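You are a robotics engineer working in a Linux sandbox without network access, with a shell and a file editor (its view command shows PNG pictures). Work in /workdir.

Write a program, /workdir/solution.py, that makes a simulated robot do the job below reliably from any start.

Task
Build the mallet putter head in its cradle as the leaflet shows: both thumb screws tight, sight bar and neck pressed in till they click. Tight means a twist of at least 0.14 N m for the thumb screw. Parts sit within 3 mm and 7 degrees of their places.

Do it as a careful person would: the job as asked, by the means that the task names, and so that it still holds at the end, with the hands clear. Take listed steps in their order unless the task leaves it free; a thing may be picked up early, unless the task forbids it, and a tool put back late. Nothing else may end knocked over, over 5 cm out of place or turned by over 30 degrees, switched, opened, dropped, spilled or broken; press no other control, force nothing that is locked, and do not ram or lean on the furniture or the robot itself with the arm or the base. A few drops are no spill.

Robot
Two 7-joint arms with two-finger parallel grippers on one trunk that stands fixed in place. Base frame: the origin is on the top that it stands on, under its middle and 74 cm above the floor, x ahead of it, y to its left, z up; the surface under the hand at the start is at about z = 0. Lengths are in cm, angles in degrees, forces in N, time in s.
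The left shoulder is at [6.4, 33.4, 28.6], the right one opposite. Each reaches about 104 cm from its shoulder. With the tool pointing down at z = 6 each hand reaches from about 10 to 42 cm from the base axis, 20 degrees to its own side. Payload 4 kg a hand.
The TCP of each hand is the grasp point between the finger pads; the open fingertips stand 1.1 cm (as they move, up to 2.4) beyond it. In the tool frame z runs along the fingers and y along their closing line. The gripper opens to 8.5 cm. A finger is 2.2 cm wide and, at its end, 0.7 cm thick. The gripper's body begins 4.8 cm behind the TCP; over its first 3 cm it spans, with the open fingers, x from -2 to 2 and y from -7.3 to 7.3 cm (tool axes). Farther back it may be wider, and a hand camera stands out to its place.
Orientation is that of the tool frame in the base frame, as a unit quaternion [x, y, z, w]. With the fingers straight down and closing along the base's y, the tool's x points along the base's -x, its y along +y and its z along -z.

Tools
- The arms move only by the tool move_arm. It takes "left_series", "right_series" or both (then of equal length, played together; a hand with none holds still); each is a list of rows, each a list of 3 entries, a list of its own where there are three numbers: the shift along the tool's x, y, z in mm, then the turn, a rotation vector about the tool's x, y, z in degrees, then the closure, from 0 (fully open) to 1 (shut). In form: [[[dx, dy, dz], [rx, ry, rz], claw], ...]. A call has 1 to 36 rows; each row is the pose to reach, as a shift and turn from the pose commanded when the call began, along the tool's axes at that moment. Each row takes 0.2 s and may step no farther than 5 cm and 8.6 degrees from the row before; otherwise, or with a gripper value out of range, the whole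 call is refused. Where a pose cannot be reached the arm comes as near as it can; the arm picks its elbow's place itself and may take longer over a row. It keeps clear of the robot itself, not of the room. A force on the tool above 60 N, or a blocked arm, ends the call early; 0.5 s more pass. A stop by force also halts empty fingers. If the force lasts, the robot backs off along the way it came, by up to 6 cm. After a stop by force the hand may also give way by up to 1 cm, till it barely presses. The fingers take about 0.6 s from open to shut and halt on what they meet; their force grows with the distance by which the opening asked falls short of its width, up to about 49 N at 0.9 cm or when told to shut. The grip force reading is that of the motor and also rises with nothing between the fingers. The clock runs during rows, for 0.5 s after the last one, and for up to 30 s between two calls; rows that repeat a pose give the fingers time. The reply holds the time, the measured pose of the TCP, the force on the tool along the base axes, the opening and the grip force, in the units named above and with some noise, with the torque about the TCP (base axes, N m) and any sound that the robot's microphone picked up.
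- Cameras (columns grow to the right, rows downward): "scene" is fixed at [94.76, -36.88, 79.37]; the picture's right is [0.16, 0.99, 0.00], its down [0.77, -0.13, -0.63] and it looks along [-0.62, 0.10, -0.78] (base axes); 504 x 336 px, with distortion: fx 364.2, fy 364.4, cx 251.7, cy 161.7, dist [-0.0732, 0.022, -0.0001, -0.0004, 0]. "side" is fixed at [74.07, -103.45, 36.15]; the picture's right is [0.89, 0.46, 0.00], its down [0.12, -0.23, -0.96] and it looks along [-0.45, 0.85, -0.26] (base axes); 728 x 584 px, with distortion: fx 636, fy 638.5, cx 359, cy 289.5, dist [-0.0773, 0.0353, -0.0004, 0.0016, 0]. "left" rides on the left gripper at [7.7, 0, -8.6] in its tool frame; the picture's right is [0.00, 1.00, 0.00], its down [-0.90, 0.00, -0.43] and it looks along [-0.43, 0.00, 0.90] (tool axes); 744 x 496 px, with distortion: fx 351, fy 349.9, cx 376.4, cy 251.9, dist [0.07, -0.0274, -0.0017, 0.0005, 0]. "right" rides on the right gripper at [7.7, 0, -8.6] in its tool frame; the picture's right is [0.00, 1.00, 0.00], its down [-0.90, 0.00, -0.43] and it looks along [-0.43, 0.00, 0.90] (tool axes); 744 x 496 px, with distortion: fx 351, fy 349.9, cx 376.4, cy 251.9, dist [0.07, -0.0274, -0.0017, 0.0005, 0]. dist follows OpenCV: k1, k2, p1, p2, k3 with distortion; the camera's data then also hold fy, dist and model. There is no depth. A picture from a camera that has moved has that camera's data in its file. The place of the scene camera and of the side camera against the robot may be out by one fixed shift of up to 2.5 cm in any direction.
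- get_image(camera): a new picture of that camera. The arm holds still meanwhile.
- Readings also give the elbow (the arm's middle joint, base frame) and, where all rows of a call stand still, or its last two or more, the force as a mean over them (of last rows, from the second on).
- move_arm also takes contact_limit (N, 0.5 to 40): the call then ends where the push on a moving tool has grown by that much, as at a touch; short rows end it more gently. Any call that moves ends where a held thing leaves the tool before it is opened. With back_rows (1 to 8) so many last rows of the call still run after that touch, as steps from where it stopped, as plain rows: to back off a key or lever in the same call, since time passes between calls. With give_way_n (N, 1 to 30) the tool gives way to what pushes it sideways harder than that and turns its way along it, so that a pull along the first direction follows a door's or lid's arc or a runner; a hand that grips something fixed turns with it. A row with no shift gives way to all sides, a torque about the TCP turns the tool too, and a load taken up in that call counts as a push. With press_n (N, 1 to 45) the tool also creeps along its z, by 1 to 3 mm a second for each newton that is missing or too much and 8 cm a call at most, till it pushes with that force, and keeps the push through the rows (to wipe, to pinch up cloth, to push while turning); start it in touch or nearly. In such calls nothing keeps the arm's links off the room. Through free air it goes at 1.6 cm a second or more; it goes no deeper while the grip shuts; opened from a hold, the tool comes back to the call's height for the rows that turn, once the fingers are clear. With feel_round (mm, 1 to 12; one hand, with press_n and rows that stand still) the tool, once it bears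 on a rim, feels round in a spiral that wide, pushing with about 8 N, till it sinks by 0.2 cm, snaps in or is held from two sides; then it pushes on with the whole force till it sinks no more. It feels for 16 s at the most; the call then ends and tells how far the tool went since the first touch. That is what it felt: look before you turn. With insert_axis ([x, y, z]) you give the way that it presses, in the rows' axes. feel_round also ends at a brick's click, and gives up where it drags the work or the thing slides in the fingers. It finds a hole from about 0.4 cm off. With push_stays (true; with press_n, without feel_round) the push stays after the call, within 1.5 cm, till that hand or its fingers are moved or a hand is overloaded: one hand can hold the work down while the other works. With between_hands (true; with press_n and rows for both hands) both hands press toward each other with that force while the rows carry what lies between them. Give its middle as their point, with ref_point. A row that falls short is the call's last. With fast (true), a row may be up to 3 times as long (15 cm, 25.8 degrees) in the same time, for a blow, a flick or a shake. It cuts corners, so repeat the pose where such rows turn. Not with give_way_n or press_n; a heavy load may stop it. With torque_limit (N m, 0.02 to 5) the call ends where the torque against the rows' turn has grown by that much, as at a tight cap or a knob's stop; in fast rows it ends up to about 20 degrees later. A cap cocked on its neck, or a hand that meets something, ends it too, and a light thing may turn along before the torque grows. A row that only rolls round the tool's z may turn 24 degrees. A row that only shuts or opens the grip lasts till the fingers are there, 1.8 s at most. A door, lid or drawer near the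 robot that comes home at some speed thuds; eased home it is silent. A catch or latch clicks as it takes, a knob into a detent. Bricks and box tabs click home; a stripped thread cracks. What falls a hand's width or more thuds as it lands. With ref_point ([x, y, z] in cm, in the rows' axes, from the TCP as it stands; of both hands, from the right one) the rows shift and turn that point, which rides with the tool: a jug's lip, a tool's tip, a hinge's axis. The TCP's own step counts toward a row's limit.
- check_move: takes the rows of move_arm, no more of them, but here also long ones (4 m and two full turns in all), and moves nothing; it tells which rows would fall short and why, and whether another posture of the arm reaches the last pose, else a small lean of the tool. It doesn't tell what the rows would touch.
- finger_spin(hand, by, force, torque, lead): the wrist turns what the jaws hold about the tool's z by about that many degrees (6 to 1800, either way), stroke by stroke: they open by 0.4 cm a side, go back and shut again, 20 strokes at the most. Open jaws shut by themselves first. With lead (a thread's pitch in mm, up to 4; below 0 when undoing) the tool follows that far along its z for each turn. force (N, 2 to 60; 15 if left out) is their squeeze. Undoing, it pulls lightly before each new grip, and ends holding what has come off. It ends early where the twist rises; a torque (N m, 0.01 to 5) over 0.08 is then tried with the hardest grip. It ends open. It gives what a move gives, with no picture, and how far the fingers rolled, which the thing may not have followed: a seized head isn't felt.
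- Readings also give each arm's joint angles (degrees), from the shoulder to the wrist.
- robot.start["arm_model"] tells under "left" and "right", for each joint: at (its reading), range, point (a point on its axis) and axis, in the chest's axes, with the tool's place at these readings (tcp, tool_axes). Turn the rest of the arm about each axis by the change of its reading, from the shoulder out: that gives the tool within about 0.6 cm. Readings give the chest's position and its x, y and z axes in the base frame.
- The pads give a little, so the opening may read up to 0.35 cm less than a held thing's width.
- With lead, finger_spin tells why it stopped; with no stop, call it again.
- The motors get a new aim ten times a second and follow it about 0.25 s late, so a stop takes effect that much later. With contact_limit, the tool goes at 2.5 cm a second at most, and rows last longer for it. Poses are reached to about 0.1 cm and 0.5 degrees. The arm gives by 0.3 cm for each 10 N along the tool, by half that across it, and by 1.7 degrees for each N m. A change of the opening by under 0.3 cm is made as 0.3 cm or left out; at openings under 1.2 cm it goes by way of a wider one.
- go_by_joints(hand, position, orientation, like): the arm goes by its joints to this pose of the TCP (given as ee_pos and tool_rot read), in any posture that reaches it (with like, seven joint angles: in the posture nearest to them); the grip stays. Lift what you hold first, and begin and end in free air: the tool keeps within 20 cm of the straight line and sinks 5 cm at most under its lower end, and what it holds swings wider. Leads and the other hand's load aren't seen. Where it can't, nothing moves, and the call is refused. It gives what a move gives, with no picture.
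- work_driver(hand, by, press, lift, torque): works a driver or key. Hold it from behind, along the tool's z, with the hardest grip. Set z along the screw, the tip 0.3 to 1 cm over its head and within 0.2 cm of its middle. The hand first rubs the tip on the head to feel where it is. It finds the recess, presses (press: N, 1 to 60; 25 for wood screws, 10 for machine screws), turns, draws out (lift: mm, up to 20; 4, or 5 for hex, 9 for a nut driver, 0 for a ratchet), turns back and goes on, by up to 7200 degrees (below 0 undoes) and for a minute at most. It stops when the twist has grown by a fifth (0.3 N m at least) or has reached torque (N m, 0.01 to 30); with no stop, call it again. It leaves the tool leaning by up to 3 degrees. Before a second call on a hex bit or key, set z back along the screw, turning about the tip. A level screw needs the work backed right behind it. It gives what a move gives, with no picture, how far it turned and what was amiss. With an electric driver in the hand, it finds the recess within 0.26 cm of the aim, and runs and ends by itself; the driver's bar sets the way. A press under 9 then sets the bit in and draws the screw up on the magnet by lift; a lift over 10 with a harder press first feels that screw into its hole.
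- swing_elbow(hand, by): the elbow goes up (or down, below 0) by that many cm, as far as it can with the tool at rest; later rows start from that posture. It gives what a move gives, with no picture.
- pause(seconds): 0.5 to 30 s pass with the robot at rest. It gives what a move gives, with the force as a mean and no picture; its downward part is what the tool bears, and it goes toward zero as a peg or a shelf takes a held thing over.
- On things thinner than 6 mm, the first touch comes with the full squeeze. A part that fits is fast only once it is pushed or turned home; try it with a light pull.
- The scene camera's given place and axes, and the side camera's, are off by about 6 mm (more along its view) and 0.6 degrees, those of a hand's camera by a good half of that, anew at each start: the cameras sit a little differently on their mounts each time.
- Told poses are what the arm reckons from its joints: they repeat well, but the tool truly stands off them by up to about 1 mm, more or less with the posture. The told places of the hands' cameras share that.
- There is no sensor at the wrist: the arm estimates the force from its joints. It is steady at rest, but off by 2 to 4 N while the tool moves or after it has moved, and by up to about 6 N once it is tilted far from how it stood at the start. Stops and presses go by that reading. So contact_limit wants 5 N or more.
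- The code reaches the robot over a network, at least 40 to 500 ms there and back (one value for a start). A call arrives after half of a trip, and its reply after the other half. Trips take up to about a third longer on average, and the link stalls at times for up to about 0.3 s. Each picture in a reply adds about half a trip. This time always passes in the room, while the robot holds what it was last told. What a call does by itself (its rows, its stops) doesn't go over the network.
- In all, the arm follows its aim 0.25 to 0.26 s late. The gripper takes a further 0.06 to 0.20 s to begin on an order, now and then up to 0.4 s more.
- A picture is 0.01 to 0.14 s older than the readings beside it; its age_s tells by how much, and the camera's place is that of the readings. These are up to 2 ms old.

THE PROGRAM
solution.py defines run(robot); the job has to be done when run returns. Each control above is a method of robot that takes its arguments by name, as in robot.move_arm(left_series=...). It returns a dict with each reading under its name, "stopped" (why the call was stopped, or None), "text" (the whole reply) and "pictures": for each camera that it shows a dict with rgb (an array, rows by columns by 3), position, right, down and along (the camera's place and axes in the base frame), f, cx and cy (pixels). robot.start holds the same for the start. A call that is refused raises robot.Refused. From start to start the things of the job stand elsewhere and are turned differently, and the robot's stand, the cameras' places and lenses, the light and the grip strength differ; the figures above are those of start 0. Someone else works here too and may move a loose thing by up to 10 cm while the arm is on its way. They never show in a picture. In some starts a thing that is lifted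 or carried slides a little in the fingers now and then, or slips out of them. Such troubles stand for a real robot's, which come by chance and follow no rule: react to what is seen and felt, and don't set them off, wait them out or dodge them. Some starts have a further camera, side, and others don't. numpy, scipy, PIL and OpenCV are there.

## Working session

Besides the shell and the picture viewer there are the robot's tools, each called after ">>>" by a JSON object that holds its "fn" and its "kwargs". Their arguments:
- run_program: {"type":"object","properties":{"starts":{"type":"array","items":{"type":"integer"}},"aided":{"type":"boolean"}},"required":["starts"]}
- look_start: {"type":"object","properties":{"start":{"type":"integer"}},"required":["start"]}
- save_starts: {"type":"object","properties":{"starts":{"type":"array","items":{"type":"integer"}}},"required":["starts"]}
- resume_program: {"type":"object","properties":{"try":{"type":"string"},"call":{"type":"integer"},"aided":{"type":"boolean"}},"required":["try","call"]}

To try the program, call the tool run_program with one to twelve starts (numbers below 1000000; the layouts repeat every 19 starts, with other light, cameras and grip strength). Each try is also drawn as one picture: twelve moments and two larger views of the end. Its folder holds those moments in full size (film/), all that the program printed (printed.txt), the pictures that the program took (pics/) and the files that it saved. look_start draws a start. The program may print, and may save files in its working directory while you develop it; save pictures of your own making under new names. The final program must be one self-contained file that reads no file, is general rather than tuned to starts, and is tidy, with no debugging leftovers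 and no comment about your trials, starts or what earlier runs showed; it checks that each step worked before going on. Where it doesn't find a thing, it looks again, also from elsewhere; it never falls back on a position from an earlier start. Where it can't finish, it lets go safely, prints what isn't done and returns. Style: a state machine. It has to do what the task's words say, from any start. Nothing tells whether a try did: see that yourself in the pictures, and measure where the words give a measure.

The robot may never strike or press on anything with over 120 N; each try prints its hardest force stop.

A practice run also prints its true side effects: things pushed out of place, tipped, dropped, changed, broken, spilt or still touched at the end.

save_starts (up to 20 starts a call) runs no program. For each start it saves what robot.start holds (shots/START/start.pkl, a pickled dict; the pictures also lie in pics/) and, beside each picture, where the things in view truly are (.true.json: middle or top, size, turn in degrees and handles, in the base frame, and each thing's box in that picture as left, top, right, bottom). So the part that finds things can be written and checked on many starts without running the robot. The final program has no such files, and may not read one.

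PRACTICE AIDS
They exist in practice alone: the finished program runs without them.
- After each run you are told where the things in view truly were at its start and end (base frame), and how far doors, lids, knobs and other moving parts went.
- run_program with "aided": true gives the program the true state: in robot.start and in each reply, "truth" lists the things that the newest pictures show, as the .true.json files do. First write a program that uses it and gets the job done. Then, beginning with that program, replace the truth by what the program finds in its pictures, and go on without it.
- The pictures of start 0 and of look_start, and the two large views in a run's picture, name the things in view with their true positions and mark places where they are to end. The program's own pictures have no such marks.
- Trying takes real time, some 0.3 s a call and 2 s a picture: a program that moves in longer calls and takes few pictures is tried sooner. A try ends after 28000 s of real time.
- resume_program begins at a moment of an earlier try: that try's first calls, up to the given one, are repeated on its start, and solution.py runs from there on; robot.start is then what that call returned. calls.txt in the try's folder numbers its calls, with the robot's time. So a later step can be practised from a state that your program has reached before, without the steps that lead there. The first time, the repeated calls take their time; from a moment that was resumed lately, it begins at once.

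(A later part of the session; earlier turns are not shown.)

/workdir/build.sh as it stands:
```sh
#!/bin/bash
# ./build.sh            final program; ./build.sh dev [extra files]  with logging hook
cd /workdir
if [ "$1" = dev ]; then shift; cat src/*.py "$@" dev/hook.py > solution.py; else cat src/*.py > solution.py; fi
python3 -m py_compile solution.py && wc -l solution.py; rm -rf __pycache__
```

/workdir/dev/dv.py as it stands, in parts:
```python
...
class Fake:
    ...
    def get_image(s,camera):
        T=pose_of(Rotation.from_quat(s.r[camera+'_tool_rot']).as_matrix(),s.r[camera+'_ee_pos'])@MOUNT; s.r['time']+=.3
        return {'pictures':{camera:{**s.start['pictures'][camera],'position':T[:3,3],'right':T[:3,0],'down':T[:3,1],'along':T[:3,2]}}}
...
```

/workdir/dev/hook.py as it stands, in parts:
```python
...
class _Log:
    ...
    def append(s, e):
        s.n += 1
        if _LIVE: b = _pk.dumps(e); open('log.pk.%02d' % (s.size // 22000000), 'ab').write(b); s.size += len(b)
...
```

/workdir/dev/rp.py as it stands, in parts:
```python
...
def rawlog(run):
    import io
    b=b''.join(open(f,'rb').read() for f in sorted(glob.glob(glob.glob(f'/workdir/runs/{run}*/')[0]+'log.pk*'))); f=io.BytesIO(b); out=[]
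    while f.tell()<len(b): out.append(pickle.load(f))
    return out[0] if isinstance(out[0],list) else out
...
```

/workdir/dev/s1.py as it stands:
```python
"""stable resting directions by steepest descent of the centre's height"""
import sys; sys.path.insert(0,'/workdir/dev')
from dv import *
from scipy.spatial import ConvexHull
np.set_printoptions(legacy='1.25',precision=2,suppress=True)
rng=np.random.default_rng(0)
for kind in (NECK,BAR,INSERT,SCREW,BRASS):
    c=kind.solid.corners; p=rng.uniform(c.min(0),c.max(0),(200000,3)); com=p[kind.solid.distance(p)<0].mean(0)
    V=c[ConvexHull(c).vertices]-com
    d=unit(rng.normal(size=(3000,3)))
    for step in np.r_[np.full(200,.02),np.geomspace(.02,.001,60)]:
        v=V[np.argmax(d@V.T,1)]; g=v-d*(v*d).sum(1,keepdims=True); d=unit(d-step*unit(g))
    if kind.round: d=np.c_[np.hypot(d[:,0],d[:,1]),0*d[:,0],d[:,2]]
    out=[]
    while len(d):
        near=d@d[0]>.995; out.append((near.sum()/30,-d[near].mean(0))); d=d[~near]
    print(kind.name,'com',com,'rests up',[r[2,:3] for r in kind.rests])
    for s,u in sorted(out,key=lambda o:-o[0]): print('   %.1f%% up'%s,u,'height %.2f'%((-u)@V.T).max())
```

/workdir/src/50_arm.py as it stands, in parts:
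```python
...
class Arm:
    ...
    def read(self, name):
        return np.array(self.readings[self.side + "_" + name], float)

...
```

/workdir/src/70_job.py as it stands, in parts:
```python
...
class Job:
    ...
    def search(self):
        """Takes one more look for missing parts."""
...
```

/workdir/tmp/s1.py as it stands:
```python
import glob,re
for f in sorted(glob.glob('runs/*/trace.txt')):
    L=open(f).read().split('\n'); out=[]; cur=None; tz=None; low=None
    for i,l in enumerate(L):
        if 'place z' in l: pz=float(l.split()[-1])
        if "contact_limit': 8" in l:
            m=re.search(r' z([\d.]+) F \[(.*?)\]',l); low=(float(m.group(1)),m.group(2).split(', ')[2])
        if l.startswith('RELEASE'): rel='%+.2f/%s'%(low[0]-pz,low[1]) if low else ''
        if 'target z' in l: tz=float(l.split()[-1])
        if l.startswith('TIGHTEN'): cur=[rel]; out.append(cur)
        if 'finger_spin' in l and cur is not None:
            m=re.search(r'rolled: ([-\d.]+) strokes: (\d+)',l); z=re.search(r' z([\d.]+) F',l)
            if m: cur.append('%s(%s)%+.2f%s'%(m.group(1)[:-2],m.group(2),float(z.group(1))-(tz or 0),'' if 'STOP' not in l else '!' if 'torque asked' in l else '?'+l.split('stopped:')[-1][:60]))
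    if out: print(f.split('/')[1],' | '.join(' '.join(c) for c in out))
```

```bash
cd /workdir && sed -i "s/if 'place z' in l: pz=float(l.split()\[-1\])/if 'place z' in l: pz=float(re.search(r'place z ([-\\\\d.]+)',l).group(1))/; s/if 'target z' in l: tz=float(l.split()\[-1\])/if 'target z' in l: tz=float(re.search(r'target z ([-\\\\d.]+)',l).group(1))/; s/low=None$/low=None; pz=0; rel=''/" tmp/s1.py && python3 tmp/s1.py
```

```text
011_start23 +0.02/2.8 900(6)+0.18 181(4)+0.16! | +0.06/1.6 880(6)+0.07 193(4)-0.06!
012_start22 -0.05/0.3 930(6)+0.05 143(3)-0.05! | +0.00/2.8 940(6)+0.07 144(3)+0.01!
012_start24 +0.01/2.9 950(6)+0.00 120(3)-0.05! | -0.02/4.8 960(6)+0.04 119(3)+0.00!
012_start27 +0.94/0.3 930(6)+0.13 144(3)+0.09! | -0.03/0.5 920(6)+0.02 144(3)-0.02!
012_start30 -0.09/1.6 900(6)+0.15 181(4)+0.05! | +0.03/3.8 940(6)+0.08 119(3)+0.03!
013_start38 +0.03/2.8 940(6)+0.10 136(3)+0.10! | +0.09/3.9 940(6)+0.18 144(3)+0.13!
013_start40 -0.07/-1.9 950(6)-0.01 120(3)-0.01! | +0.04/1.9 910(6)+0.06 144(3)+0.05!
013_start45 +0.06/1.5 910(6)+0.10 135(3)+0.07!
013_start47 +0.01/3.4 940(6)+0.04 143(3)+0.01! | +0.02/0.7 950(6)-0.04 144(3)-0.07!
013_start49 -0.03/1.9 900(6)+0.00 187(4)-0.09!
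013_start50 +0.39/7.2 920(6)-0.02 144(3)-0.10! | -0.04/-0.5 970(6)+0.04 113(3)+0.05!
014_start58 -0.03/-1.5 940(6)+0.13 120(3)+0.15! | +0.00/4.1 960(6)-0.09 119(3)-0.11!
014_start60 +0.17/6.9 960(6)+0.23 113(3)+0.14! | +0.07/6.7 940(6)+0.06 143(3)+0.00!
014_start61 -0.01/2.6 900(6)+0.11 193(4)+0.09! | +0.01/2.2 880(6)+0.12 193(4)+0.07!
014_start62 +0.09/2.8 920(6)+0.06 144(3)+0.00! | -0.03/-0.9 960(6)+0.01 119(3)+0.00!
014_start63 -0.02/2.2 930(6)+0.05 150(3)+0.04! | -0.01/-0.8 920(6)+0.26 144(3)+0.16!
014_start64 -0.06/2.3 910(6)-0.02 144(3)-0.04! | +0.00/1.2 960(6)+0.14 119(3)+0.10!
014_start65 +0.00/-3.9 960(6)+0.08 135(3)+0.01! | +0.04/2.4 920(6)+0.19 143(3)+0.14!
014_start67 +0.06/3.8 930(6)+0.05 144(3)-0.01! | +0.05/0.8 920(6)+0.06 144(3)+0.06!
014_start68 -0.06/0.0 900(6)+0.36 181(4)+0.29! | -0.02/0.0 940(6)+0.01 150(3)-0.08!
014_start71 -0.06/3.0 960(6)+0.01 114(3)+0.01! | -0.06/2.4 940(6)+0.01 144(3)+0.00!
014_start72 -0.02/-1.6 930(6)+0.00 144(3)-0.07! | -0.08/0.0 880(6)+0.08 194(4)+0.01!
020_start76 -0.12/1.1 930(6)+0.00 144(3)+0.02! | -0.02/5.4 940(6)+0.08 144(3)+0.05!
020_start81 +0.01/2.9 950(6)-0.07 126(3)-0.01! | +0.00/2.0 960(6)+0.15 120(3)+0.16!
020_start83 +0.00/-0.6 900(6)+0.09 152(3)+0.03! | -0.09/-0.2 766(6)+0.01 240(5)+0.03!
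020_start84 +0.02/1.5 960(6)+0.13 119(3)+0.05! | +0.00/0.5 920(6)+0.11 193(4)+0.16!
020_start85 -0.01/-0.8 940(6)+0.02 143(3)+0.03! | -0.01/2.8 950(6)+0.00 120(3)-0.08!
020_start87 -0.05/-0.6 900(6)+0.02 181(4)-0.05! | +0.04/5.8 940(6)-0.08 129(3)-0.11!
020_start89 +0.89/-1.0 930(6)+0.08 143(3)+0.08! | +0.08/2.0 940(6)+0.00 143(3)-0.08!
020_start92 -0.03/0.9 950(6)+0.09 119(3)+0.07! | +0.02/0.9 960(6)+0.06 119(3)+0.05!
020_start93 -0.06/1.5 950(6)-0.08 119(3)-0.10! | +0.07/1.7 940(6)-0.09 143(3)-0.08!
020_start94 +0.07/1.3 960(6)-0.02 119(3)-0.09! | +0.20/5.0 920(6)+0.06 152(3)-0.01!
024_start103 -0.13/-2.0 960(6)-0.11 145(3)-0.06! | +0.01/-1.3 920(6)+0.03 143(3)-0.08!
024_start104 +0.04/0.6 940(6)+0.07 144(3)+0.05! | +0.11/5.1 950(6)+0.10 120(3)+0.09!
024_start105 +0.07/1.7 960(6)+0.07 120(3)+0.00! | +0.02/1.1 920(6)+0.20 150(3)+0.15!
024_start106 -0.03/0.4 900(6)+0.09 181(4)+0.07! | +0.11/3.2 940(6)+0.01 144(3)-0.08!
024_start107 +0.01/1.9 950(6)+0.07 120(3)+0.08! | -0.03/1.1 910(6)+0.18 143(3)+0.21!
024_start108 -0.08/0.8 960(6)+0.07 114(3)+0.01! | -0.06/0.1 920(6)+0.03 144(3)-0.02!
024_start109 +0.06/1.8 950(6)+0.04 120(3)-0.01! | +0.03/2.4 940(6)+0.00 143(3)+0.02!
024_start110 +0.20/7.1 147(3)+0.25! | -0.08/1.9 940(6)-0.06 143(3)-0.16!
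```

```bash
cd /workdir && cat dev/rp.py | head -40; cat dev/mkresume.py; sed -n 428,440p runs/024_start110/calls.txt | cut -c1-300
```

```text
"""replay a logged run offline: python3 dev/rp.py RUN CALL -> job object at that call (import use)"""
import sys,os; os.environ['REPLAY']='1'; sys.path.insert(0,'/workdir/dev')
import pickle,glob,cv2,numpy as np
class End(Exception): pass
def rawlog(run):
    import io
    b=b''.join(open(f,'rb').read() for f in sorted(glob.glob(glob.glob(f'/workdir/runs/{run}*/')[0]+'log.pk*'))); f=io.BytesIO(b); out=[]
    while f.tell()<len(b): out.append(pickle.load(f))
    return out[0] if isinstance(out[0],list) else out
def loadlog(run):
    log=rawlog(run)
    for n,k,r in log:
        for p in (r.get('pictures') or {}).values(): p['rgb']=cv2.imdecode(np.frombuffer(p['rgb'],np.uint8),-1)
    return log
class Replay:
    class Refused(Exception): pass
    def __init__(s,log,upto): s.log=log; s.start=log[0][2]; s.i=0; s.upto=upto
    def __getattr__(s,name):
        def f(**kw):
            s.i+=1
            if s.i>s.upto or s.i>=len(s.log): raise End()
            n,k,r=s.log[s.i]
            if n!=name: print('DIVERGED at',s.i,n,name); raise End()
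            return r
        return f
def replay(run,upto,src=None):
    G={}; d=glob.glob(f'/workdir/runs/{run}*/')[0]
    src=src or (d+'solution.py' if os.path.exists(d+'solution.py') else '/workdir/solution.py')
    exec(compile(open(src).read(),src,'exec'),G)
    job=G['Job'](G['Spy'](Replay(loadlog(run),upto)))
    try: job.run()
    except End: pass
    return G,job
"""python3 dev/mkresume.py RUN CALL -> tmp/resume.py (extra file for build.sh dev): restores the job's state at that call"""
import sys,zlib,base64; sys.path.insert(0,'/workdir/dev')
from rp import *
G,job=replay(sys.argv[1],int(sys.argv[2])); sc=job.scene
st=dict(things=[(t.kind.name,t.pose,t.seated,[n for n in('FIRM','SHAKY','LOOSE') if G[n] is t.spread],float(t.edges),float(t.colour),float(t.scale)) for t in sc.things],
 arms=[(a.lens.mount,a.lens.error,a.parking,a.parked_balls,a.parked,a.asked) for a in job.rig.arms],table=sc.table,mat=np.sign(sc.mat).astype(np.int8),left=len(job.steps))
def plain(x):
    if isinstance(x,np.ndarray): return ('nd',x.dtype.str,x.shape,x.tobytes())
    if isinstance(x,(list,tuple)): return [plain(y) for y in x]
    if isinstance(x,dict): return {k:plain(v) for k,v in x.items()}
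    return x.item() if isinstance(x,np.generic) else x
blob=base64.b64encode(zlib.compress(pickle.dumps(plain(st),2))).decode()
open('/workdir/tmp/resume.py','w').write('''
import pickle, zlib, base64
def _un(x):
    if isinstance(x,tuple): return np.frombuffer(x[3],x[1]).reshape(x[2]).copy()
    if isinstance(x,list): return [_un(y) for y in x]
    if isinstance(x,dict): return {k:_un(v) for k,v in x.items()}
    return x
def survey(self):
    st=_un(pickle.loads(zlib.decompress(base64.b64decode("%s"))))
    for name,pose,seated,sp,e,c,s in st['things']:
        t=Thing(next(k for k in [*STOCK,LEAFLET] if k.name==name),pose,globals()[sp[0]] if sp else FIRM); t.seated=seated; t.matches=np.full(50,e); t.colour=c; t.scale=s; self.scene.things.append(t)
    for a,v in zip(self.rig.arms,st['arms']):
        a.lens.mount,a.lens.error,a.parking,a.parked_balls,a.parked,a.asked=v; a.open_views=[None]*6
    self.scene.table,self.scene.mat=st['table'],st['mat'].astype(np.float32); self.steps=self.steps[-st['left']:]
    return self.choose
Job.survey=survey
'''%blob)
428 550.7 s move_arm
429 550.8 s get_image
430 553.2 s move_arm
431 554.0 s move_arm
432 554.8 s move_arm
433 555.6 s move_arm
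434 573.1 s finger_spin
435 574.5 s move_arm
436 574.7 s check_move
437 578.5 s move_arm
438 578.6 s check_move
439 582.6 s move_arm
440 582.7 s check_move
```

```bash
cd /workdir && cat > tmp/s2.py <<'EOF'
import sys; sys.path.insert(0,'dev')
from rp import *
log=rawlog('024_start110')
for i in (421,422,433,434,488,489):
    n,k,r=log[i]; print(i,n,{a:b for a,b in k.items() if 'series' not in a}); print('   ',' ; '.join(l for l in r['text'].split('\n') if not l.startswith(('left','chest'))))
ims=[]
for i in (416,426,429,442):
    n,k,r=log[i]; p=list(r['pictures'].values())[0]; ims.append(cv2.imdecode(np.frombuffer(p['rgb'],np.uint8),-1)[...,::-1])
cv2.imwrite('tmp/x.png',np.vstack([np.hstack(ims[:2]),np.hstack(ims[2:])]))
EOF
python3 tmp/s2.py
```

```text
421 move_arm {'contact_limit': 8}
    time: 543.0 ; right_ee_pos: [33.89, -18.33, 6.12] ; right_tool_rot: [0.925, -0.381, 0.002, 0.003] ; right_force: [-0.4, -0.1, 7.1] ; right_ft_torque: [-0.06, 0.21, -0.07] ; right_opening: 2.0 ; right_finger_force: 49.0 ; right_joint angles: [27.7, 27.2, -0.2, 129.7, 1.3, 23.2, -73.8] ; right_elbow: [23.31, -24.51, 66.0] ; right joints allow a turn about the tool's z of: [180.0, -320.0] ; stops so far: 1
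422 move_arm {}
    time: 544.6 ; right_ee_pos: [33.89, -18.34, 6.12] ; right_tool_rot: [0.925, -0.38, 0.001, 0.002] ; right_force: [0.7, -0.3, 1.0] ; right_mean force: [0.64, -0.29, 1.29] ; right_ft_torque: [0.0, 0.2, 0.03] ; right_opening: 4.04 ; right_finger_force: 0.0 ; right_joint angles: [27.5, 27.2, -0.4, 129.7, 1.2, 23.1, -73.6] ; right_elbow: [23.32, -24.59, 66.01] ; right joints allow a turn about the tool's z of: [180.0, -320.0] ; stops so far: 1
433 move_arm {}
    time: 555.6 ; right_ee_pos: [33.7, -18.14, 6.26] ; right_tool_rot: [0.992, 0.126, 0.002, -0.002] ; right_force: [0.6, 0.4, -0.5] ; right_ft_torque: [-0.12, 0.2, 0.01] ; right_opening: 3.36 ; right_finger_force: 0.1 ; right_joint angles: [19.3, 27.5, -11.2, 129.8, 12.7, 23.4, -26.4] ; right_elbow: [24.41, -27.11, 66.0] ; right joints allow a turn about the tool's z of: [230.0, -260.0] ; stops so far: 1
434 finger_spin {'hand': 'right', 'by': 1800, 'force': 20, 'torque': 0.2, 'lead': 1}
    time: 573.1 ; right_ee_pos: [33.62, -18.17, 6.22] ; right_tool_rot: [-0.599, 0.801, -0.002, 0.002] ; right_force: [1.7, 0.6, 0.3] ; right_mean force: [1.53, 0.59, 0.34] ; right_ft_torque: [0.01, 0.23, -0.11] ; right_opening: 3.0 ; right_finger_force: 0.1 ; right_joint angles: [46.5, 27.9, 24.2, 131.1, -26.5, 25.2, -107.1] ; right_elbow: [20.08, -19.0, 65.71] ; stops so far: 1 ; fingers rolled: 147.0 ; strokes: 3 ; stopped: the twist at the wrist rose to the torque asked for
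488 finger_spin {'hand': 'right', 'by': 1800, 'force': 20, 'torque': 0.2, 'lead': 1}
    time: 705.1 ; right_ee_pos: [38.32, -22.81, 5.91] ; right_tool_rot: [0.204, 0.979, 0.0, 0.003] ; right_force: [0.9, 0.2, 0.4] ; right_mean force: [0.9, 0.16, 0.32] ; right_ft_torque: [0.01, 0.11, 0.04] ; right_opening: 2.92 ; right_finger_force: 0.0 ; right_joint angles: [57.6, 40.4, 58.1, 127.4, -54.4, 42.5, -164.8] ; right_elbow: [21.49, -10.11, 60.3] ; stops so far: 1 ; fingers rolled: 940.0 ; strokes: 6
489 finger_spin {'hand': 'right', 'by': 1800, 'force': 20, 'torque': 0.2, 'lead': 1}
    time: 729.7 ; right_ee_pos: [38.3, -23.04, 5.81] ; right_tool_rot: [-0.561, 0.828, -0.004, 0.001] ; right_force: [0.7, 0.6, -0.2] ; right_mean force: [0.6, 0.64, -0.27] ; right_ft_torque: [-0.13, 0.1, 0.01] ; right_opening: 2.92 ; right_finger_force: 0.0 ; right_joint angles: [42.4, 32.1, 34.1, 127.0, -35.5, 30.2, -92.7] ; right_elbow: [23.2, -18.2, 63.98] ; stops so far: 1 ; fingers rolled: 143.0 ; strokes: 3 ; stopped: the twist at the wrist rose to the torque asked for
```

View /workdir/tmp/x.png

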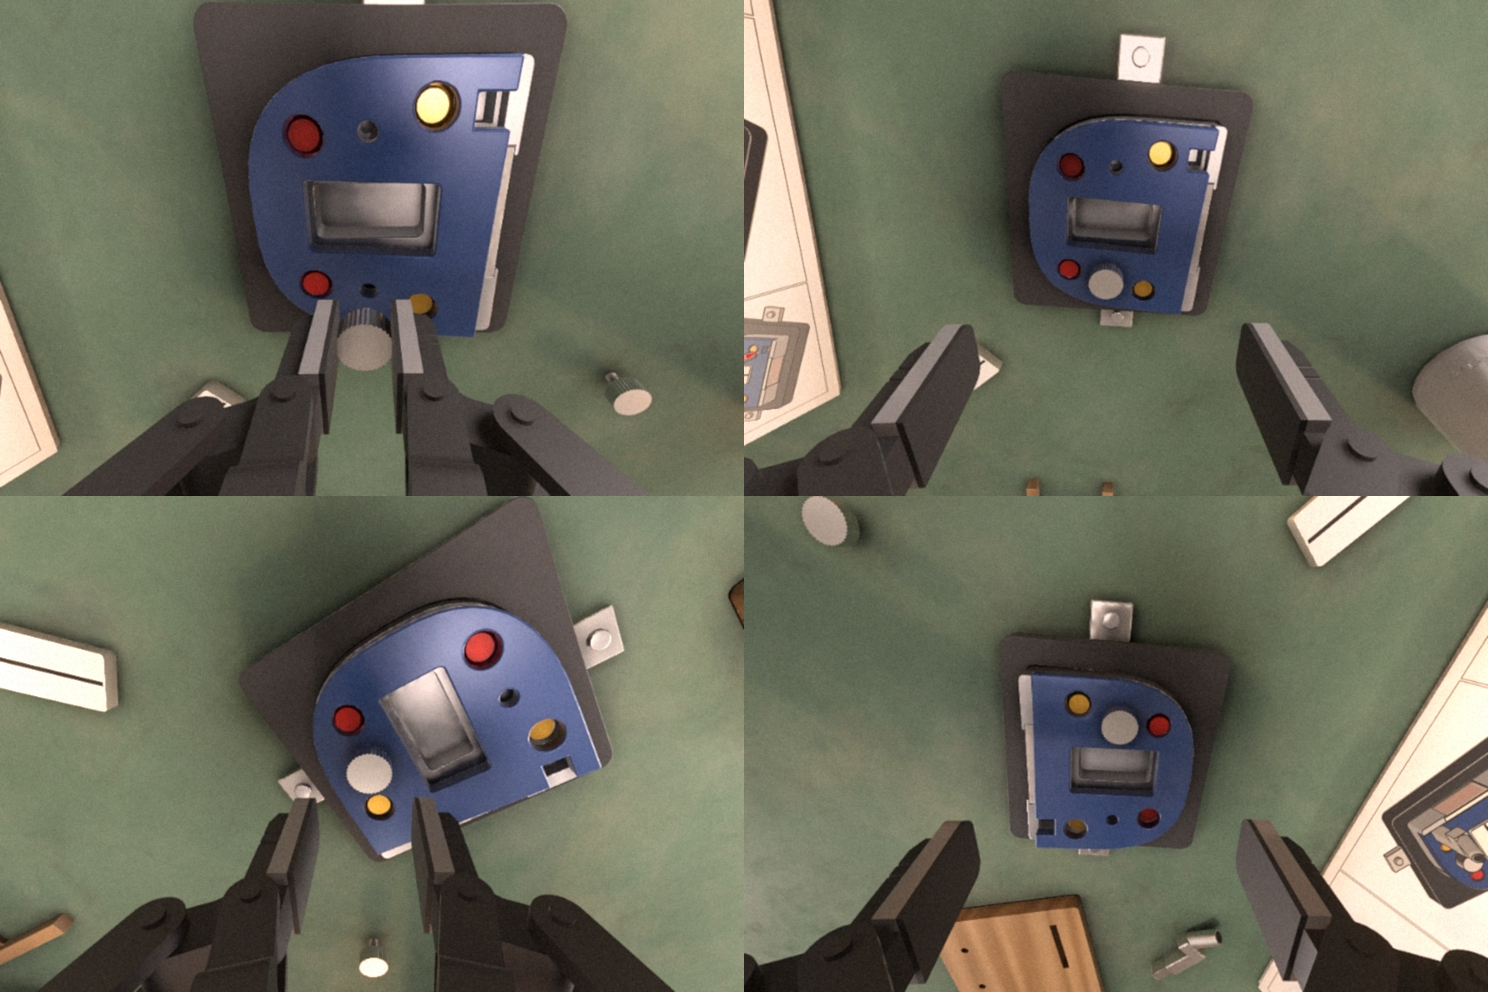

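```bash
cd /workdir && cp solution.py tmp/sol_dev.py && cat > solution.py <<'EOF'
def run(robot):
    def show(tag, r):
        print(tag, r['right_ee_pos'], r['right_ft_torque'], r.get('fingers rolled'), r.get('strokes'), r['stopped'])
    def truth():
        r = robot.get_image(camera='right')
        print('   ', [ {k: v for k, v in t.items() if k in ('middle', 'turn', 'turned', 'tilt')} for t in r['truth'] if 'screw' in str(t.get('name'))])
    print(list(robot.start.keys()))
    truth()
    for by, lead in ((1800, 1), (1800, 1)):
        r = robot.finger_spin(hand='right', by=by, force=20, torque=0.2, lead=lead); show(by, r); truth()
    print(list(r.keys()))
EOF
```

```text
(no output)
```

>>> {"fn": "resume_program", "kwargs": {"try": "024_start110", "call": 434, "aided": true}}

```text
start 110: the program ran to its end; ended at 597 s after 5 calls; force stops 0; side effects: none; picture: runs/025_start110/film.png
truly, at the start (base frame, cm): mallet body middle [21.3, -9.9, 1.3], turned -144.0 degrees; face insert middle [47.1, -36.4, 1.3], turned -31.0 degrees; brass weight middle [38.0, -17.5, 1.9], turned -134.0 degrees; brass weight middle [35.1, -35.7, 1.1], turned 33.0 degrees; red weight middle [34.4, -19.3, 1.9], turned 61.0 degrees; red weight middle [26.4, -17.8, 1.1], turned 127.0 degrees; crown plate middle [18.8, 20.6, 0.4], turned 120.0 degrees; thumb screw middle [17.5, -22.8, 1.0], turned 158.0 degrees; thumb screw middle [38.5, -30.5, 1.0], turned -90.0 degrees; sight bar middle [42.7, -23.5, 2.1], turned 161.0 degrees; putter neck middle [55.3, -28.7, 1.1], turned 148.0 degrees; leaflet middle [58.8, -4.0, 13.3], turned -52.0 degrees; parts block middle [49.3, -42.4, 0.7], turned -31.0 degrees
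truly, at the end (base frame, cm): mallet body middle [35.8, -20.8, 2.1], turned -45.0 degrees; face insert middle [32.4, -24.1, 2.3], turned -45.0 degrees; brass weight middle [31.6, -19.2, 2.3], turned -131.0 degrees; brass weight middle [37.4, -25.0, 2.3], turned 37.0 degrees; red weight middle [39.9, -21.0, 2.3], turned 57.0 degrees; red weight middle [35.6, -16.7, 2.3], turned 124.0 degrees; crown plate middle [35.9, -20.5, 3.4], turned -46.0 degrees; thumb screw middle [17.5, -22.8, 1.0], turned 158.0 degrees; thumb screw middle [33.8, -18.1, 3.5], turned 88.0 degrees; sight bar middle [33.1, -2.7, 0.5], turned -180.0 degrees; putter neck middle [55.3, -28.7, 1.1], turned 148.0 degrees; leaflet middle [58.8, -4.0, 13.3], turned -52.0 degrees; parts block middle [49.3, -42.4, 0.7], turned -31.0 degrees; crown rest middle [13.0, 5.2, 0.5], turned -45.0 degrees; ferrules carton middle [33.2, 40.3, 2.8], turned -48.0 degrees; lead tape carton middle [21.9, 50.2, 2.8], turned -41.0 degrees
['stopped', 'text', 'time', 'left_ee_pos', 'left_tool_rot', 'left_force', 'left_mean force', 'left_ft_torque', 'left_opening', 'left_finger_force', 'left_joint angles', 'left_elbow', 'right_ee_pos', 'right_tool_rot', 'right_force', 'right_mean force', 'right_ft_torque', 'right_opening', 'right_finger_force', 'right_joint angles', 'right_elbow', 'chest position', 'chest axes', 'stops so far', 'fingers rolled', 'strokes', 'truth', 'pictures', 'arm_model']
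    [{'tilt': 0}, {'tilt': 0}]
1800 [33.65, -18.18, 6.23] [0.07, 0.0, -0.05] 2.0 2 the twist at the wrist rose to the torque asked for
    [{'tilt': 0}, {'tilt': 0}]
1800 [33.8, -18.1, 6.22] [0.04, 0.2, 0.09] 2.0 2 the twist at the wrist rose to the torque asked for
    [{'tilt': 0}, {'tilt': 0}]
['stopped', 'text', 'time', 'left_ee_pos', 'left_tool_rot', 'left_force', 'left_mean force', 'left_ft_torque', 'left_opening', 'left_finger_force', 'left_joint angles', 'left_elbow', 'right_ee_pos', 'right_tool_rot', 'right_force', 'right_mean force', 'right_ft_torque', 'right_opening', 'right_finger_force', 'right_joint angles', 'right_elbow', 'chest position', 'chest axes', 'stops so far', 'fingers rolled', 'strokes', 'truth', 'pictures']
```

```bash
cd /workdir && cp tmp/sol_dev.py solution.py; awk '/Done: red weight into the right/,/Done: crown/' runs/024_start110/trace.txt | cut -c1-260 | sed 's/stops so far: [0-9]*//' | tail -52; cat > tmp/s3.py <<'EOF'
import glob,re
for f in sorted(glob.glob('runs/*/trace.txt')):
    L=open(f).read().split('\n'); out=[]; low=None; pz=0; rel=''
    for i,l in enumerate(L):
        if 'place z' in l: pz=float(re.search(r'place z ([-\d.]+)',l).group(1))
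        if "contact_limit': 8" in l or 'feel_round' in l:
            m=re.search(r' z([\d.]+) F \[(.*?)\]',l); low=(float(m.group(1)),m.group(2).split(', ')[2],'S' if 'STOP' in l else '')
        if l.startswith('RELEASE'): rel='%+.2f/%s%s'%(low[0]-pz,low[1],low[2]) if low else ''
        if 'Done:' in l and not any(k in l for k in('screw','sight','neck','insert')): out.append(l.split('Done: ')[1][:2]+rel)
    if len(out)>3: print(f.split('/')[1],' '.join(out))
EOF
python3 tmp/s3.py
```

```text
    crown plate [19.07 20.68 -0.05|y119.4 t0.0] 0.79/0.97 s14 
PLAN t=473
    right w4.1 seat=True cost 3.4 n1 pick [ 47.  81.   3. -12.  -9. 129.] place [39. 32.  5. -3. 15. 13.] [35.67 -20.78 2.52|y-44.9 t0.0]
APPROACH t=473
   #360 move_arm {} z14.92 F [1.2, 0.0, 0.6] o 4.92  
   #362 move_arm {} z9.71 F [1.4, 0.8, 0.8] o 4.92  
   #364 move_arm {} z8.41 F [1.1, 1.0, 0.9] o 4.92  
   #366 move_arm {} z8.41 F [0.9, 0.3, 0.5] o 6.12  
   #367 pic
PICK t=482
   #368 move_arm {'contact_limit': 15} z4.54 F [0.8, -0.7, 1.7] o 6.12  
   #369 move_arm {'contact_limit': 10} z2.55 F [-0.1, 0.6, 0.1] o 6.12  
   #370 move_arm {} z2.56 F [0.2, -0.6, -0.1] o 6.12  
   #371 move_arm {} z2.46 F [0.0, 0.0, 0.6] o 6.12  
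   #372 move_arm {} z2.54 F [1.9, -0.5, -1.0] o 6.12  
   #373 move_arm {} z2.55 F [1.1, -1.2, -0.9] o 4.08  
   #374 pic
   fit fit crown plate 0.65 (+0.04 -0.01 +0.02|+0.3 +0.5 -0.2)
   #375 move_arm {} z5.58 F [1.3, 0.0, -1.8] o 4.08  
CARRY t=493
   #377 move_arm {} z8.47 F [0.8, 0.9, -0.8] o 4.08  
   #379 move_arm {} z8.87 F [0.5, 0.6, 0.3] o 4.08  
ALIGN t=499
   #381 pic
   follow n340 firm 239.9 slid 241.5 (-0.00 -0.00 -0.00|+0.0 +0.0 +0.0)
   fit anchor cradle 0.63 (-0.10 -0.07 +0.08|-0.0 +0.0 +0.3)
   fit anchor mallet body 0.80 (+0.01 +0.01 +0.00|-0.0 +0.0 -0.3)
    place z 5.19
LOWER t=499
   #382 move_arm {'contact_limit': 10} z6.45 F [0.6, -0.4, 0.8] o 4.08  
   #383 move_arm {} z6.42 F [0.3, -0.2, 0.9] o 4.08  
   #384 move_arm {} z6.41 F [-0.3, -0.4, 0.0] o 4.08  
   #385 move_arm {} z6.36 F [-0.4, -0.1, 0.2] o 4.08  
   #386 move_arm {'contact_limit': 8} z5.42 F [0.2, -0.4, 7.0] o 4.08  
RELEASE t=506
   #387 move_arm {} z5.41 F [0.9, -0.5, 1.6] o 6.08  
   #388 move_arm {} z11.07 F [0.6, -0.9, -1.7] o 6.08  
CHECK t=508
   #390 move_arm {} z14.35 F [-0.7, 0.7, -0.9] o 8.52  
   #391 pic
   fit anchor cradle 0.61 (+0.03 +0.03 +0.05|+0.0 -0.0 -0.0)
   fit anchor mallet body 0.56 (-0.01 -0.01 +0.00|-0.0 +0.0 +0.2)
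   seat crown plate 0.47/0.79 (+0.02 -0.00 -0.00|+0.1 -0.0 +0.1)
   bears 0.61
   #393 move_arm {} z14.37 F [1.3, 0.7, -0.2] o 8.52  
   #395 move_arm {} z14.40 F [0.8, 0.3, 0.3] o 8.52  
   #396 pic
   fit anchor cradle 0.70 (+0.04 +0.06 -0.13|-0.0 -0.0 -0.2)
   fit anchor mallet body 0.71 (-0.02 +0.00 +0.00|-0.0 +0.0 +0.2)
   seat crown plate 0.57/0.86 (+0.03 +0.03 +0.01|-0.5 -0.2 +0.4)
   bears 0.61
>> Done: crown plate on to the body
011_start23 ma+0.06/-1.3 br+0.04/2.9 br+0.01/1.6 re+0.07/5.4 re+0.00/3.7 cr-0.05/1.2
012_start22 ma-0.02/-2.9 br+0.13/-0.5S br+0.06/5.4 re+0.11/4.0 re+0.07/2.7 cr+0.00/1.3
012_start24 ma-0.02/1.7 br+0.08/6.4 br+0.00/1.5 re+0.10/7.4 re+0.09/3.4 cr-0.12/7.6
012_start27 ma+0.01/-2.3S br+0.11/4.6 br-0.03/0.9 re+0.13/5.5 re-0.01/1.0 cr+0.04/2.4
012_start30 ma+0.01/-0.5 br+0.14/5.5 br+0.11/6.5 re+0.10/6.3 re-0.02/3.8 cr+0.01/2.5
013_start38 ma+0.00/-1.1 br+0.21/7.4 br+0.00/2.4 re+0.20/7.3 re+0.07/4.2 cr+0.01/1.3
013_start40 ma-0.02/-2.6 br-0.02/0.3 br+0.13/2.2 re+0.06/2.4 re+0.05/1.7 cr+0.31/6.2
013_start45 ma+0.06/0.9 br-0.01/3.2 br-0.01/1.5 re+0.05/1.2 re+0.15/4.3 cr+0.09/1.9
013_start47 ma+0.03/-1.2 br+0.08/2.2 br+0.07/2.8 re-0.11/-0.5 re+0.16/3.6 cr+0.04/2.6
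013_start49 ma-0.01/-0.8 br+0.13/4.6 br-0.04/3.6 re+0.16/1.6 re+0.09/4.0 cr+0.04/0.1
013_start50 ma+0.02/-2.9 br+0.16/3.2 br+0.06/1.8 re+0.08/1.0 re+0.08/3.5 cr+0.39/7.5
014_start58 ma+0.02/-3.2 br+0.01/1.7 br+0.05/0.9 re+0.03/1.8 re+0.07/-0.7 cr+0.00/0.4
014_start60 ma+0.03/1.6 br+0.05/5.8 br+0.11/5.1 re+0.08/5.3 re+0.06/4.4 cr-0.02/2.5
014_start61 ma-0.01/-0.2 br+0.08/3.1 br+0.07/1.6 re+0.15/5.2 re+0.06/5.7 cr+0.02/3.6
014_start62 ma-0.03/-0.2 br+0.08/2.3S br+0.09/4.2 re+0.07/4.7 re+0.05/1.6 cr-0.01/2.8S
014_start63 ma+0.00/-3.3 br+0.05/3.4 br+0.04/1.6 re+0.18/3.7 re+0.09/0.5 cr-0.02/0.8
014_start64 ma+0.00/-0.8 br+0.02/2.4 br+0.09/4.9 re+0.09/3.8 re+0.11/6.1 cr+0.03/0.8
014_start65 ma-0.05/-2.0 br+0.09/3.0 br+0.03/0.4 re+0.14/3.9 re+0.01/0.9 cr-0.04/2.0
014_start67 ma-0.02/-1.0 br-0.01/2.6 br+0.08/3.8 re+0.16/1.5S re+0.08/1.6S cr+0.06/2.2
014_start68 ma-0.02/-0.8 br+0.01/1.2S br-0.03/0.5 re-0.02/0.2 re+0.10/2.1 cr+0.01/0.4
014_start71 ma-0.03/1.6 br+0.11/2.9 br+0.09/2.7 re+0.08/2.2 re+0.10/4.3 cr-0.04/2.3
014_start72 ma-0.03/-1.7 br-0.02/1.1 br+0.03/-1.2 re+0.08/2.8 re+0.01/1.8 cr+0.00/4.2
020_start76 ma+0.05/-1.4 br+0.08/0.2 br+0.13/2.4 re+0.04/4.8 re+0.15/3.0S cr+0.15/3.0S
020_start81 ma-0.01/-2.1 br+0.10/1.0S br+0.00/0.8 re+0.00/1.9 re+0.05/2.6 cr-0.02/3.6
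020_start83 ma-0.04/-1.1 br+0.03/1.8 br-0.03/1.5 re+0.06/3.4 re+0.17/1.7S cr-0.04/2.2
020_start84 ma-0.05/-1.3 br+0.15/6.4 br+0.01/2.6 re+0.00/3.3 re-0.02/0.6 cr+0.03/2.6
020_start85 ma-0.02/-2.2 br+0.11/3.4 br+0.11/4.2 re+0.06/2.3 re+0.15/2.7 cr-0.04/1.0
020_start87 ma+0.02/-0.7 br+0.07/6.2 br+0.01/2.9 re+0.19/1.3S re+0.07/2.5 cr+0.01/1.9
020_start89 ma+0.03/2.8 br+0.10/3.2 br-0.08/-1.4 re+0.04/0.9 re+0.05/0.7 cr+0.00/-0.4
020_start92 ma+0.01/0.5 br+0.18/5.8 br+0.10/4.1 re+0.02/1.9S re+0.16/4.3 cr-0.02/0.9
020_start93 ma-0.02/-1.5 br+0.09/5.7 br+0.01/1.8 re+0.04/1.8 re-0.04/1.4 cr+0.02/0.7
020_start94 ma-0.02/2.1 br+0.18/5.6 br+0.08/1.0S re+0.18/6.8 re+0.09/6.1 cr+0.06/0.6S
024_start103 ma-0.03/0.3 br-0.05/1.1 br+0.11/2.8 re+0.03/0.8 re+0.07/2.4 cr+0.00/1.8
024_start104 ma+0.00/-1.7 br+0.04/-1.0 br-0.06/1.7 re+0.17/-0.1S re-0.01/1.8 cr-0.01/-1.5
024_start105 ma-0.01/-0.7 br+0.12/6.9 br+0.08/0.7S re+0.03/2.6 re+0.13/2.9 cr+0.01/2.4
024_start106 ma-0.01/-3.4 br+0.08/0.0S br+0.00/2.1 re+0.03/1.5 re+0.07/0.1 cr-0.02/-0.4
024_start107 ma-0.02/-2.1 br+0.00/1.4 br-0.01/0.4 re-0.02/2.0 re+0.06/3.0 cr+0.01/1.6
024_start108 ma-0.02/-0.9 br+0.10/2.4 br-0.03/1.7 re+0.01/-1.1 re+0.08/1.4 cr+0.00/-1.6
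024_start109 ma+0.01/0.3 br+0.13/3.9 br+0.07/4.3 re+0.10/2.1 re+0.02/4.3 cr+0.02/4.7
024_start110 ma+0.00/0.5 br+0.03/2.0 br-0.01/2.9 re+0.03/1.3 re+0.10/1.4 cr+0.23/7.0
```

```bash
cd /workdir && cat > tmp/s4.py <<'EOF'
import glob,re,collections
D=collections.defaultdict(list)
for f in sorted(glob.glob('runs/02[04]*/trace.txt')):
    L=open(f).read().split('\n'); b=[]
    for l in L:
        if l.startswith('CHECK'): b=[]
        if l.startswith('   bears'): b.append(l.split()[1][1:])
        if 'Done:' in l: D[l.split('Done: ')[1].split()[0]].append('/'.join(b))
for k,v in D.items(): print(k,' '.join(v))
EOF
python3 tmp/s4.py; cat src/15_hand.py | sed -n 1,71p
```

```text
mallet .87 .86 .86 .89 .84 .84 .88 .87 .91 .82 .83 .84 .87 .87 .87 .88 .85 .87
face .97 .99 .97 .89 .94 .97 .78 .97 .98 .97 .96 .96 .98 .93 .96 .92 .91 .97
brass .77 .65 .65 .55 .70 .62 .45 .59 .63 .48 .68 .64 .75 .56 .56 .66 .57 .60 .56 .38 .44 .42 .71 .52 .57 .64 .49 .64 .51 .71 .60 .58 .64 .58 .70 .67
red .52 .53 .44 .60 .38 .42 .82 .58 .60 .54 .48 .46 .56 .40 .67 .50 .56 .62 .48 .47 .51 .60 .39 .64 .44 .46 .61 .46 .55 .51 .37 .59 .39 .57 .60 .72
crown .85 .82 .88 .83 .86 .81 .84 .87 .92 .88 .90 .85 .87 .87 .88 .82 .81 .61/.61
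left .77 .88 .72 .83 .61 .76 .67 .78 .89 .86 .80 .83 .84 .77 .84 .72 .66 .76
right .72 .90 .75 .85 .76 .78 .71 .88 .76 .68 .76 .73 .67 .71 .86 .80 .68 .91
sight .99 .99 .99 .94 .98 .99 .98 .99 .99 .99 .97 .98 .94 .97 .97 .99 .96 .99
neck .73 .70 .63 .72 .79 .69 .73 .54 .67 .68 .73 .71 .79 .61 .74 .70 .67 .66


# ------------------------------------------------------------------------------------------------
# The hand, in the tool frame
# ------------------------------------------------------------------------------------------------

FULL_OPENING = 8.5
WRIST = 31.0
DOWN = turn(y=180)
MOUNT = pose_of(np.array([[0, -0.9021, -0.4315], [1, 0, 0], [0, -0.4315, 0.9021]]), (7.66, 0, -8.63))
HAND_BALLS = np.array([(0, 0, -8.8, 4.1), (0, 0, -12, 4.2), (0, 0, -16, 4.3), (0, 0, -20, 4.5),
                       (0, 0, -24, 4.5), (0, 0, -28, 4.8), (0, 0, -WRIST, 5.2),
                       (0, 2.6, -6.8, 2.2), (0, -2.6, -6.8, 2.2), (0, 0, -6.8, 2.2),
                       (-4.3, 0, -9.7, 2.3), (-4.3, 0, -11.4, 2.3), (8.2, 0, -10.2, 2.6),
                       (5.6, 3, -15.7, 2.6), (5.6, -3, -15.7, 2.6), (5.6, 0, -15.7, 2.6)])


def tip_reach(opening):
    """How far the fingertips stand beyond the TCP."""
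    return np.sqrt(5.75 ** 2 - (opening / 2 - 0.55) ** 2) - 3.3


def lean_of(tools):
    """How far tools lean from straight down."""
    return np.degrees(np.arccos(np.clip(-tools[..., 2, 2], -1, 1)))


def finger_prisms(opening):
    """Pad, its backing, knuckle, inner and outer link of both fingers."""
    y, z = opening / 2, tip_reach(opening)
    outlines = (([(y, z - 3.75), (y + 0.7, z - 3.75), (y + 0.7, z), (y, z)], 1.1),
                ([(y + 0.7, z - 3.8), (y + 1.4, z - 3.8), (y + 1.35, z - 0.65), (y + 0.7, z - 0.6)], 0.8),
                ([(y + 0.1, z - 5.4), (y + 3.2, z - 5.6), (y + 3.1, z - 4.4), (y + 1.4, z - 3.7),
                  (y + 0.1, z - 3.7)], 1.4),
                ([(0.6, -7.6), (1.6, -8.4), (y + 1.3, z - 4.9), (y + 0.1, z - 4.1)], 1.95),
                ([(0.4 * y + 3.4, z - 10.6), (0.4 * y + 5.4, z - 10.6), (y + 3.2, z - 5.0),
                  (y + 1.9, z - 5.0)], 1.4))
    return [Prism(outline, -half, half, turn(z=side) @ turn(y=90) @ turn(z=90))
            for side in (0, 180) for outline, half in outlines]


def open_pads():
    """The pads of the open hand as its camera sees them: rubber on a plate, with round corners."""
    y, z = FULL_OPENING / 2, tip_reach(FULL_OPENING)
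    outline = np.vstack([[(1.1, 3.73 - z), (-1.1, 3.73 - z)], rectangle(-1.1, 1.1, -z, 3, 0.51)[8:]])
    return Solid([Prism(outline, y + inner, y + outer, turn(z=side) @ turn(x=-90))
                  for side in (0, 180) for inner, outer in ((0, 0.105), (0.125, 0.655))])


PADS = open_pads()


@functools.lru_cache(maxsize=None)
def hand_balls(opening):
    """Balls (x, y, z, radius) that cover the hand; mere points near the fingertips."""
    y, z = opening / 2, tip_reach(opening)
    balls = [(x, y + out, z - back, 0) for x in np.linspace(-1.1, 1.1, 5)
             for out, back in ((0, 0), (0.7, 0), (0, 0.7), (0, 1.5), (0, 2.6), (0, 3.7))]
    balls += [(x, y + 0.7, z - back, 0) for x in (-1.1, 1.1) for back in (0.7, 1.5, 2.6)]
    balls += [(x, y + 1.35, z - back, 0) for x in (-0.75, 0, 0.75) for back in (0.65, 1.5, 2.6)]
    balls += [(x, y + out, z - 4.8, 1.0) for x in (-0.8, 0.8) for out in (1.0, 2.3)]
    balls += [(0, y + 2.2, z - 6.3, 1.5), (0, 0.6 * y + 3.5, z - 8.6, 1.7)]
    balls = np.array(balls)
    return np.vstack([HAND_BALLS, balls, balls * (1, -1, 1, 1)])


def carried(poses, balls):
    """The balls as they lie at each of the poses."""
    poses = np.asarray(poses).reshape(-1, 4, 4)
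    centres = balls[:, :3] @ poses[:, :3, :3].transpose(0, 2, 1) + poses[:, None, :3, 3]
    return np.concatenate([centres, np.broadcast_to(balls[:, 3:], centres.shape[:2] + (1,))], -1)
```

```bash
cd /workdir && sed -n 95,217p src/50_arm.py; cat src/65_rig.py
```

```text
        tool[2, 3] = height
        return tool

    def sweep(self, start, goal, winding=0, bow=0.0):
        """Poses from start to goal round the arm's base, bowed in or out on the way."""
        start = self.to_polar(start)
        change = self.to_polar(goal) - start + (0, 0, 0, 0, 0, winding)

        def at(share):
            bowed = bow * np.sin(np.pi * share)
            return self.from_polar(start + share * change + (bowed, 0, 0, 0, 0, 0))

        marks = [at(k / 8) for k in range(9)]
        rates = np.array([difference(a, b) for a, b in zip(marks, marks[1:])])
        count = int(8 * (rates / (ROW_SHIFT, ROW_TURN)).max()) + 1
        return [at(k / count) for k in range(1, count)] + [goal]

    def strain(self, tools):
        """How awkward tool poses are with the elbow up; inf where they are out of reach."""
        offset = tools[:, :3, 3] - WRIST * tools[:, :3, 2] - self.shoulder
        span = np.linalg.norm(offset, axis=1)
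        along = offset / span[:, None]
        above = unit(UP - along * along[:, 2:])
        cosine = np.clip((31.4 ** 2 + span ** 2 - 42.1 ** 2) / (2 * 31.4 * span), -1, 1)[:, None]
        forearm = cosine * along - np.sqrt(1 - cosine ** 2) * above
        bend = np.degrees(np.arccos(np.clip((forearm * tools[:, :3, 2]).sum(1), -1, 1)))
        inwards = -(unit(offset[:, :2]) * unit(tools[:, :2, 0])).sum(1)
        strain = (np.clip(31 - span, 0, None) / 4 + np.clip(span - 65, 0, None) / 5
                  + np.clip(bend - 95, 0, None) / 10 + 3 * np.clip(inwards - 0.6, 0, None))
        return np.where((span > 25.3) & (span < 72.3) & (bend < 113), strain, np.inf)


class Arm:
    """An arm with its hand and camera.  Both arms share the newest readings and the sounds heard."""

    def __init__(self, robot, side, readings, sounds):
        self.robot, self.side, self.readings, self.sounds = robot, side, readings, sounds
        self.chain, self.lens = Chain(robot.start, side), Lens()
        self.asked = FULL_OPENING
        self.parked, self.parking, self.parked_balls = False, None, None
        self.open_views = []

    def read(self, name):
        return np.array(self.readings[self.side + "_" + name], float)

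    @property
    def tool(self):
        return pose_of(Rotation.from_quat(self.read("tool_rot")).as_matrix(), self.read("ee_pos"))

    @property
    def joints(self):
        return self.read("joint angles")

    @property
    def opening(self):
        return float(np.clip(self.read("opening"), 0, FULL_OPENING))

    def balls(self, joints=None):
        """Balls that cover the arm and its hand, as it stands or at other joint angles."""
        joints = self.joints if joints is None else joints
        hand = carried(self.chain.forward(joints)[0], hand_balls(FULL_OPENING))[0]
        return np.vstack([self.chain.link_balls(joints), hand[hand[:, 3] > 0]])

    def call(self, control, **arguments):
        try:
            reply = getattr(self.robot, control)(**arguments)
        except self.robot.Refused as refusal:
            return {"stopped": f"refused: {refusal}", "text": ""}
        self.readings.update(reply)
        if reply.get("heard"):
            self.sounds.append(str(reply["heard"]))
        return reply

    def rows(self, poses):
        back, claw = inverse(self.tool), float(1 - self.asked / FULL_OPENING)
        return [[(10 * step[:3, 3]).tolist(), rotation_vector(step[:3, :3]).tolist(), claw]
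                for step in (back @ pose for pose in poses)]

    def move(self, poses, checked=False, **options):
        """Runs through the poses; gives why the arm stopped early, or None."""
        poses = list(poses)
        while poses:
            start = self.tool
            poses[:1] = line(start, poses[0], 4.9)
            count = next((k for k, pose in enumerate(poses)
                          if k == 36 or difference(start, pose)[1] > 125), len(poses))
            if checked and not self.can_reach(poses[:count]):
                return "out of reach"
            series = {self.side + "_series": self.rows(poses[:count])}
            stopped = self.call("move_arm", **series, **options)["stopped"]
            if stopped:
                return stopped
            poses = poses[count:]
        return None

    def settle(self, pose, tolerance=0.02):
        """Takes out what is left between the measured pose and the wanted one."""
        for _ in range(3):
            distance, angle = difference(self.tool, pose)
            if distance < tolerance and angle < 10 * tolerance:
                break
            self.move([pose])

    def set_opening(self, opening):
        self.asked = float(np.clip(opening, 0, FULL_OPENING))
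        self.move([self.tool])

    def raise_elbow(self):
        """Swings the elbow back over the line from the shoulder to the wrist, if it has strayed."""
        points = self.chain.forward(self.joints)[1] - self.chain.shoulder
        if abs(points[3] @ unit(cross(UP, points[5]))) > 9:
            self.call("swing_elbow", hand=self.side, by=30)

    def can_reach(self, poses):
        """Asks the robot, which also knows how near it may come to itself."""
        return "fall short" not in self.call("check_move", **{self.side + "_series": self.rows(poses)})["text"]

    def view(self, picture, other):
        blinds = np.vstack([self.chain.link_balls(self.joints)[:13], other.balls()])
        return View(picture, self.lens, self.tool, self.opening, blinds)

    def look(self, other):
        return self.view(self.robot.get_image(camera=self.side)["pictures"][self.side], other)


# ------------------------------------------------------------------------------------------------
# Both arms in the scene
# ------------------------------------------------------------------------------------------------

SURVEY_HEIGHT = 31.0
NEAR, WIDE, FAR = 20.0, 25.0, 38.0


class Rig:
    """Moves the arms through free air, one at a time, and looks about with their cameras."""

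    def __init__(self, robot, scene):
        readings = dict(robot.start)
        self.scene, self.eyes, self.sounds = scene, [], []
        self.arms = [Arm(robot, side, readings, self.sounds) for side in ("left", "right")]
        scene.bases = [arm.chain.base for arm in self.arms]

    def other(self, arm):
        return self.arms[arm is self.arms[0]]

    def look(self, arm):
        """A picture from where the hand is.  The first few with open jaws calibrate the lens."""
        view = arm.look(self.other(arm))
        if arm.opening > FULL_OPENING - 0.05 and len(arm.open_views) < 6:
            arm.open_views.append(view)
            calibrate_by_pads(arm.open_views)
        return view

    def travel(self, arm, goal, balls=None, ignore=(), floor=TRAVEL_HEIGHT):
        """Goes through free air to the goal; tells whether it got there."""
        balls = hand_balls(round(max(arm.opening, arm.asked), 1)) if balls is None else balls
        router = Router(self.scene, arm, self.other(arm).balls())
        way = router.route(arm.joints, arm.tool, goal, balls, ignore, floor)
        if way is None:
            return False
        arm.parked = False
        if arm.move(way[0], checked=True):
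            return False
        distance, angle = difference(arm.tool, goal)
        return distance < 1.0 and angle < 3

    def rise(self, arm):
        arm.move(line(arm.tool, raised(arm.tool, max(SURVEY_HEIGHT - arm.tool[2, 3], 0.1))))

    def choose_parking(self, arm):
        """A pose out of the other arm's way that the room allows."""
        outward, balls = 1 if arm.side == "left" else -1, hand_balls(FULL_OPENING)
        router = Router(self.scene, arm, self.other(arm).balls())
        for azimuth in (35, 15, 0, -12, -25):
            pose = arm.chain.from_polar((28, outward * azimuth, SURVEY_HEIGHT, 0, 0, 0))
            way = router.route(arm.joints, arm.tool, pose, balls)
            if way and self.scene.gap(carried(pose, balls))[0] > 1:
                arm.parking, arm.parked_balls = pose, arm.balls(way[1])
                return
        arm.parking, arm.parked_balls = arm.tool, arm.balls()

    def park(self, arm):
        if arm.parked:
            return
        if not self.travel(arm, arm.parking, floor=12):
            self.rise(arm)
            arm.raise_elbow()
            self.travel(arm, arm.parking, floor=12)
        arm.raise_elbow()
        arm.parked, arm.parked_balls = True, arm.balls()

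    def send(self, choices, opening):
        """Brings a hand to one of the choices (cost, arm, pose), the cheapest that can be reached,
        with the other arm parked.  Gives that choice, or None."""
        for choice in sorted(choices, key=lambda choice: choice[0] + 0.5 * choice[1].parked):
            _, arm, pose = choice
            router = Router(self.scene, arm, self.other(arm).parked_balls)
            if router.route(arm.joints, arm.tool, pose, hand_balls(opening), (), TRAVEL_HEIGHT):
                self.park(self.other(arm))
                arm.asked = opening
                if self.travel(arm, pose):
                    arm.raise_elbow()
                    return choice
        return None

    def look_at(self, point, distance, arm=None, like=None):
        """A picture of the point from a new side, by that arm if it can; or None."""
        choice = self.send([
            (cost + 3 * (arm not in (None, each)), each, tool) for each in self.arms
            for cost, tool in viewpoints(self.scene, each, point, distance,
                                         each.tool if like is None else like, self.eyes)], FULL_OPENING)
        if choice is None:
            return None
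        view = self.look(choice[1])
        self.eyes.append(view.eye)
        return view

    def widest_opening(self, tool, width):
        """How far the jaws can open round a part at this pose, and on the way to and from it."""
        poses = [tool] + line(tool, hover_of(tool), 1.0)
        for slack in (MOST_SLACK, 1.6, 1.3, 1.0):
            if self.scene.gap(carried(poses, hand_balls(round(width + slack, 1)))).min() > 0.07:
                return width + slack
        return width + LEAST_SLACK
```

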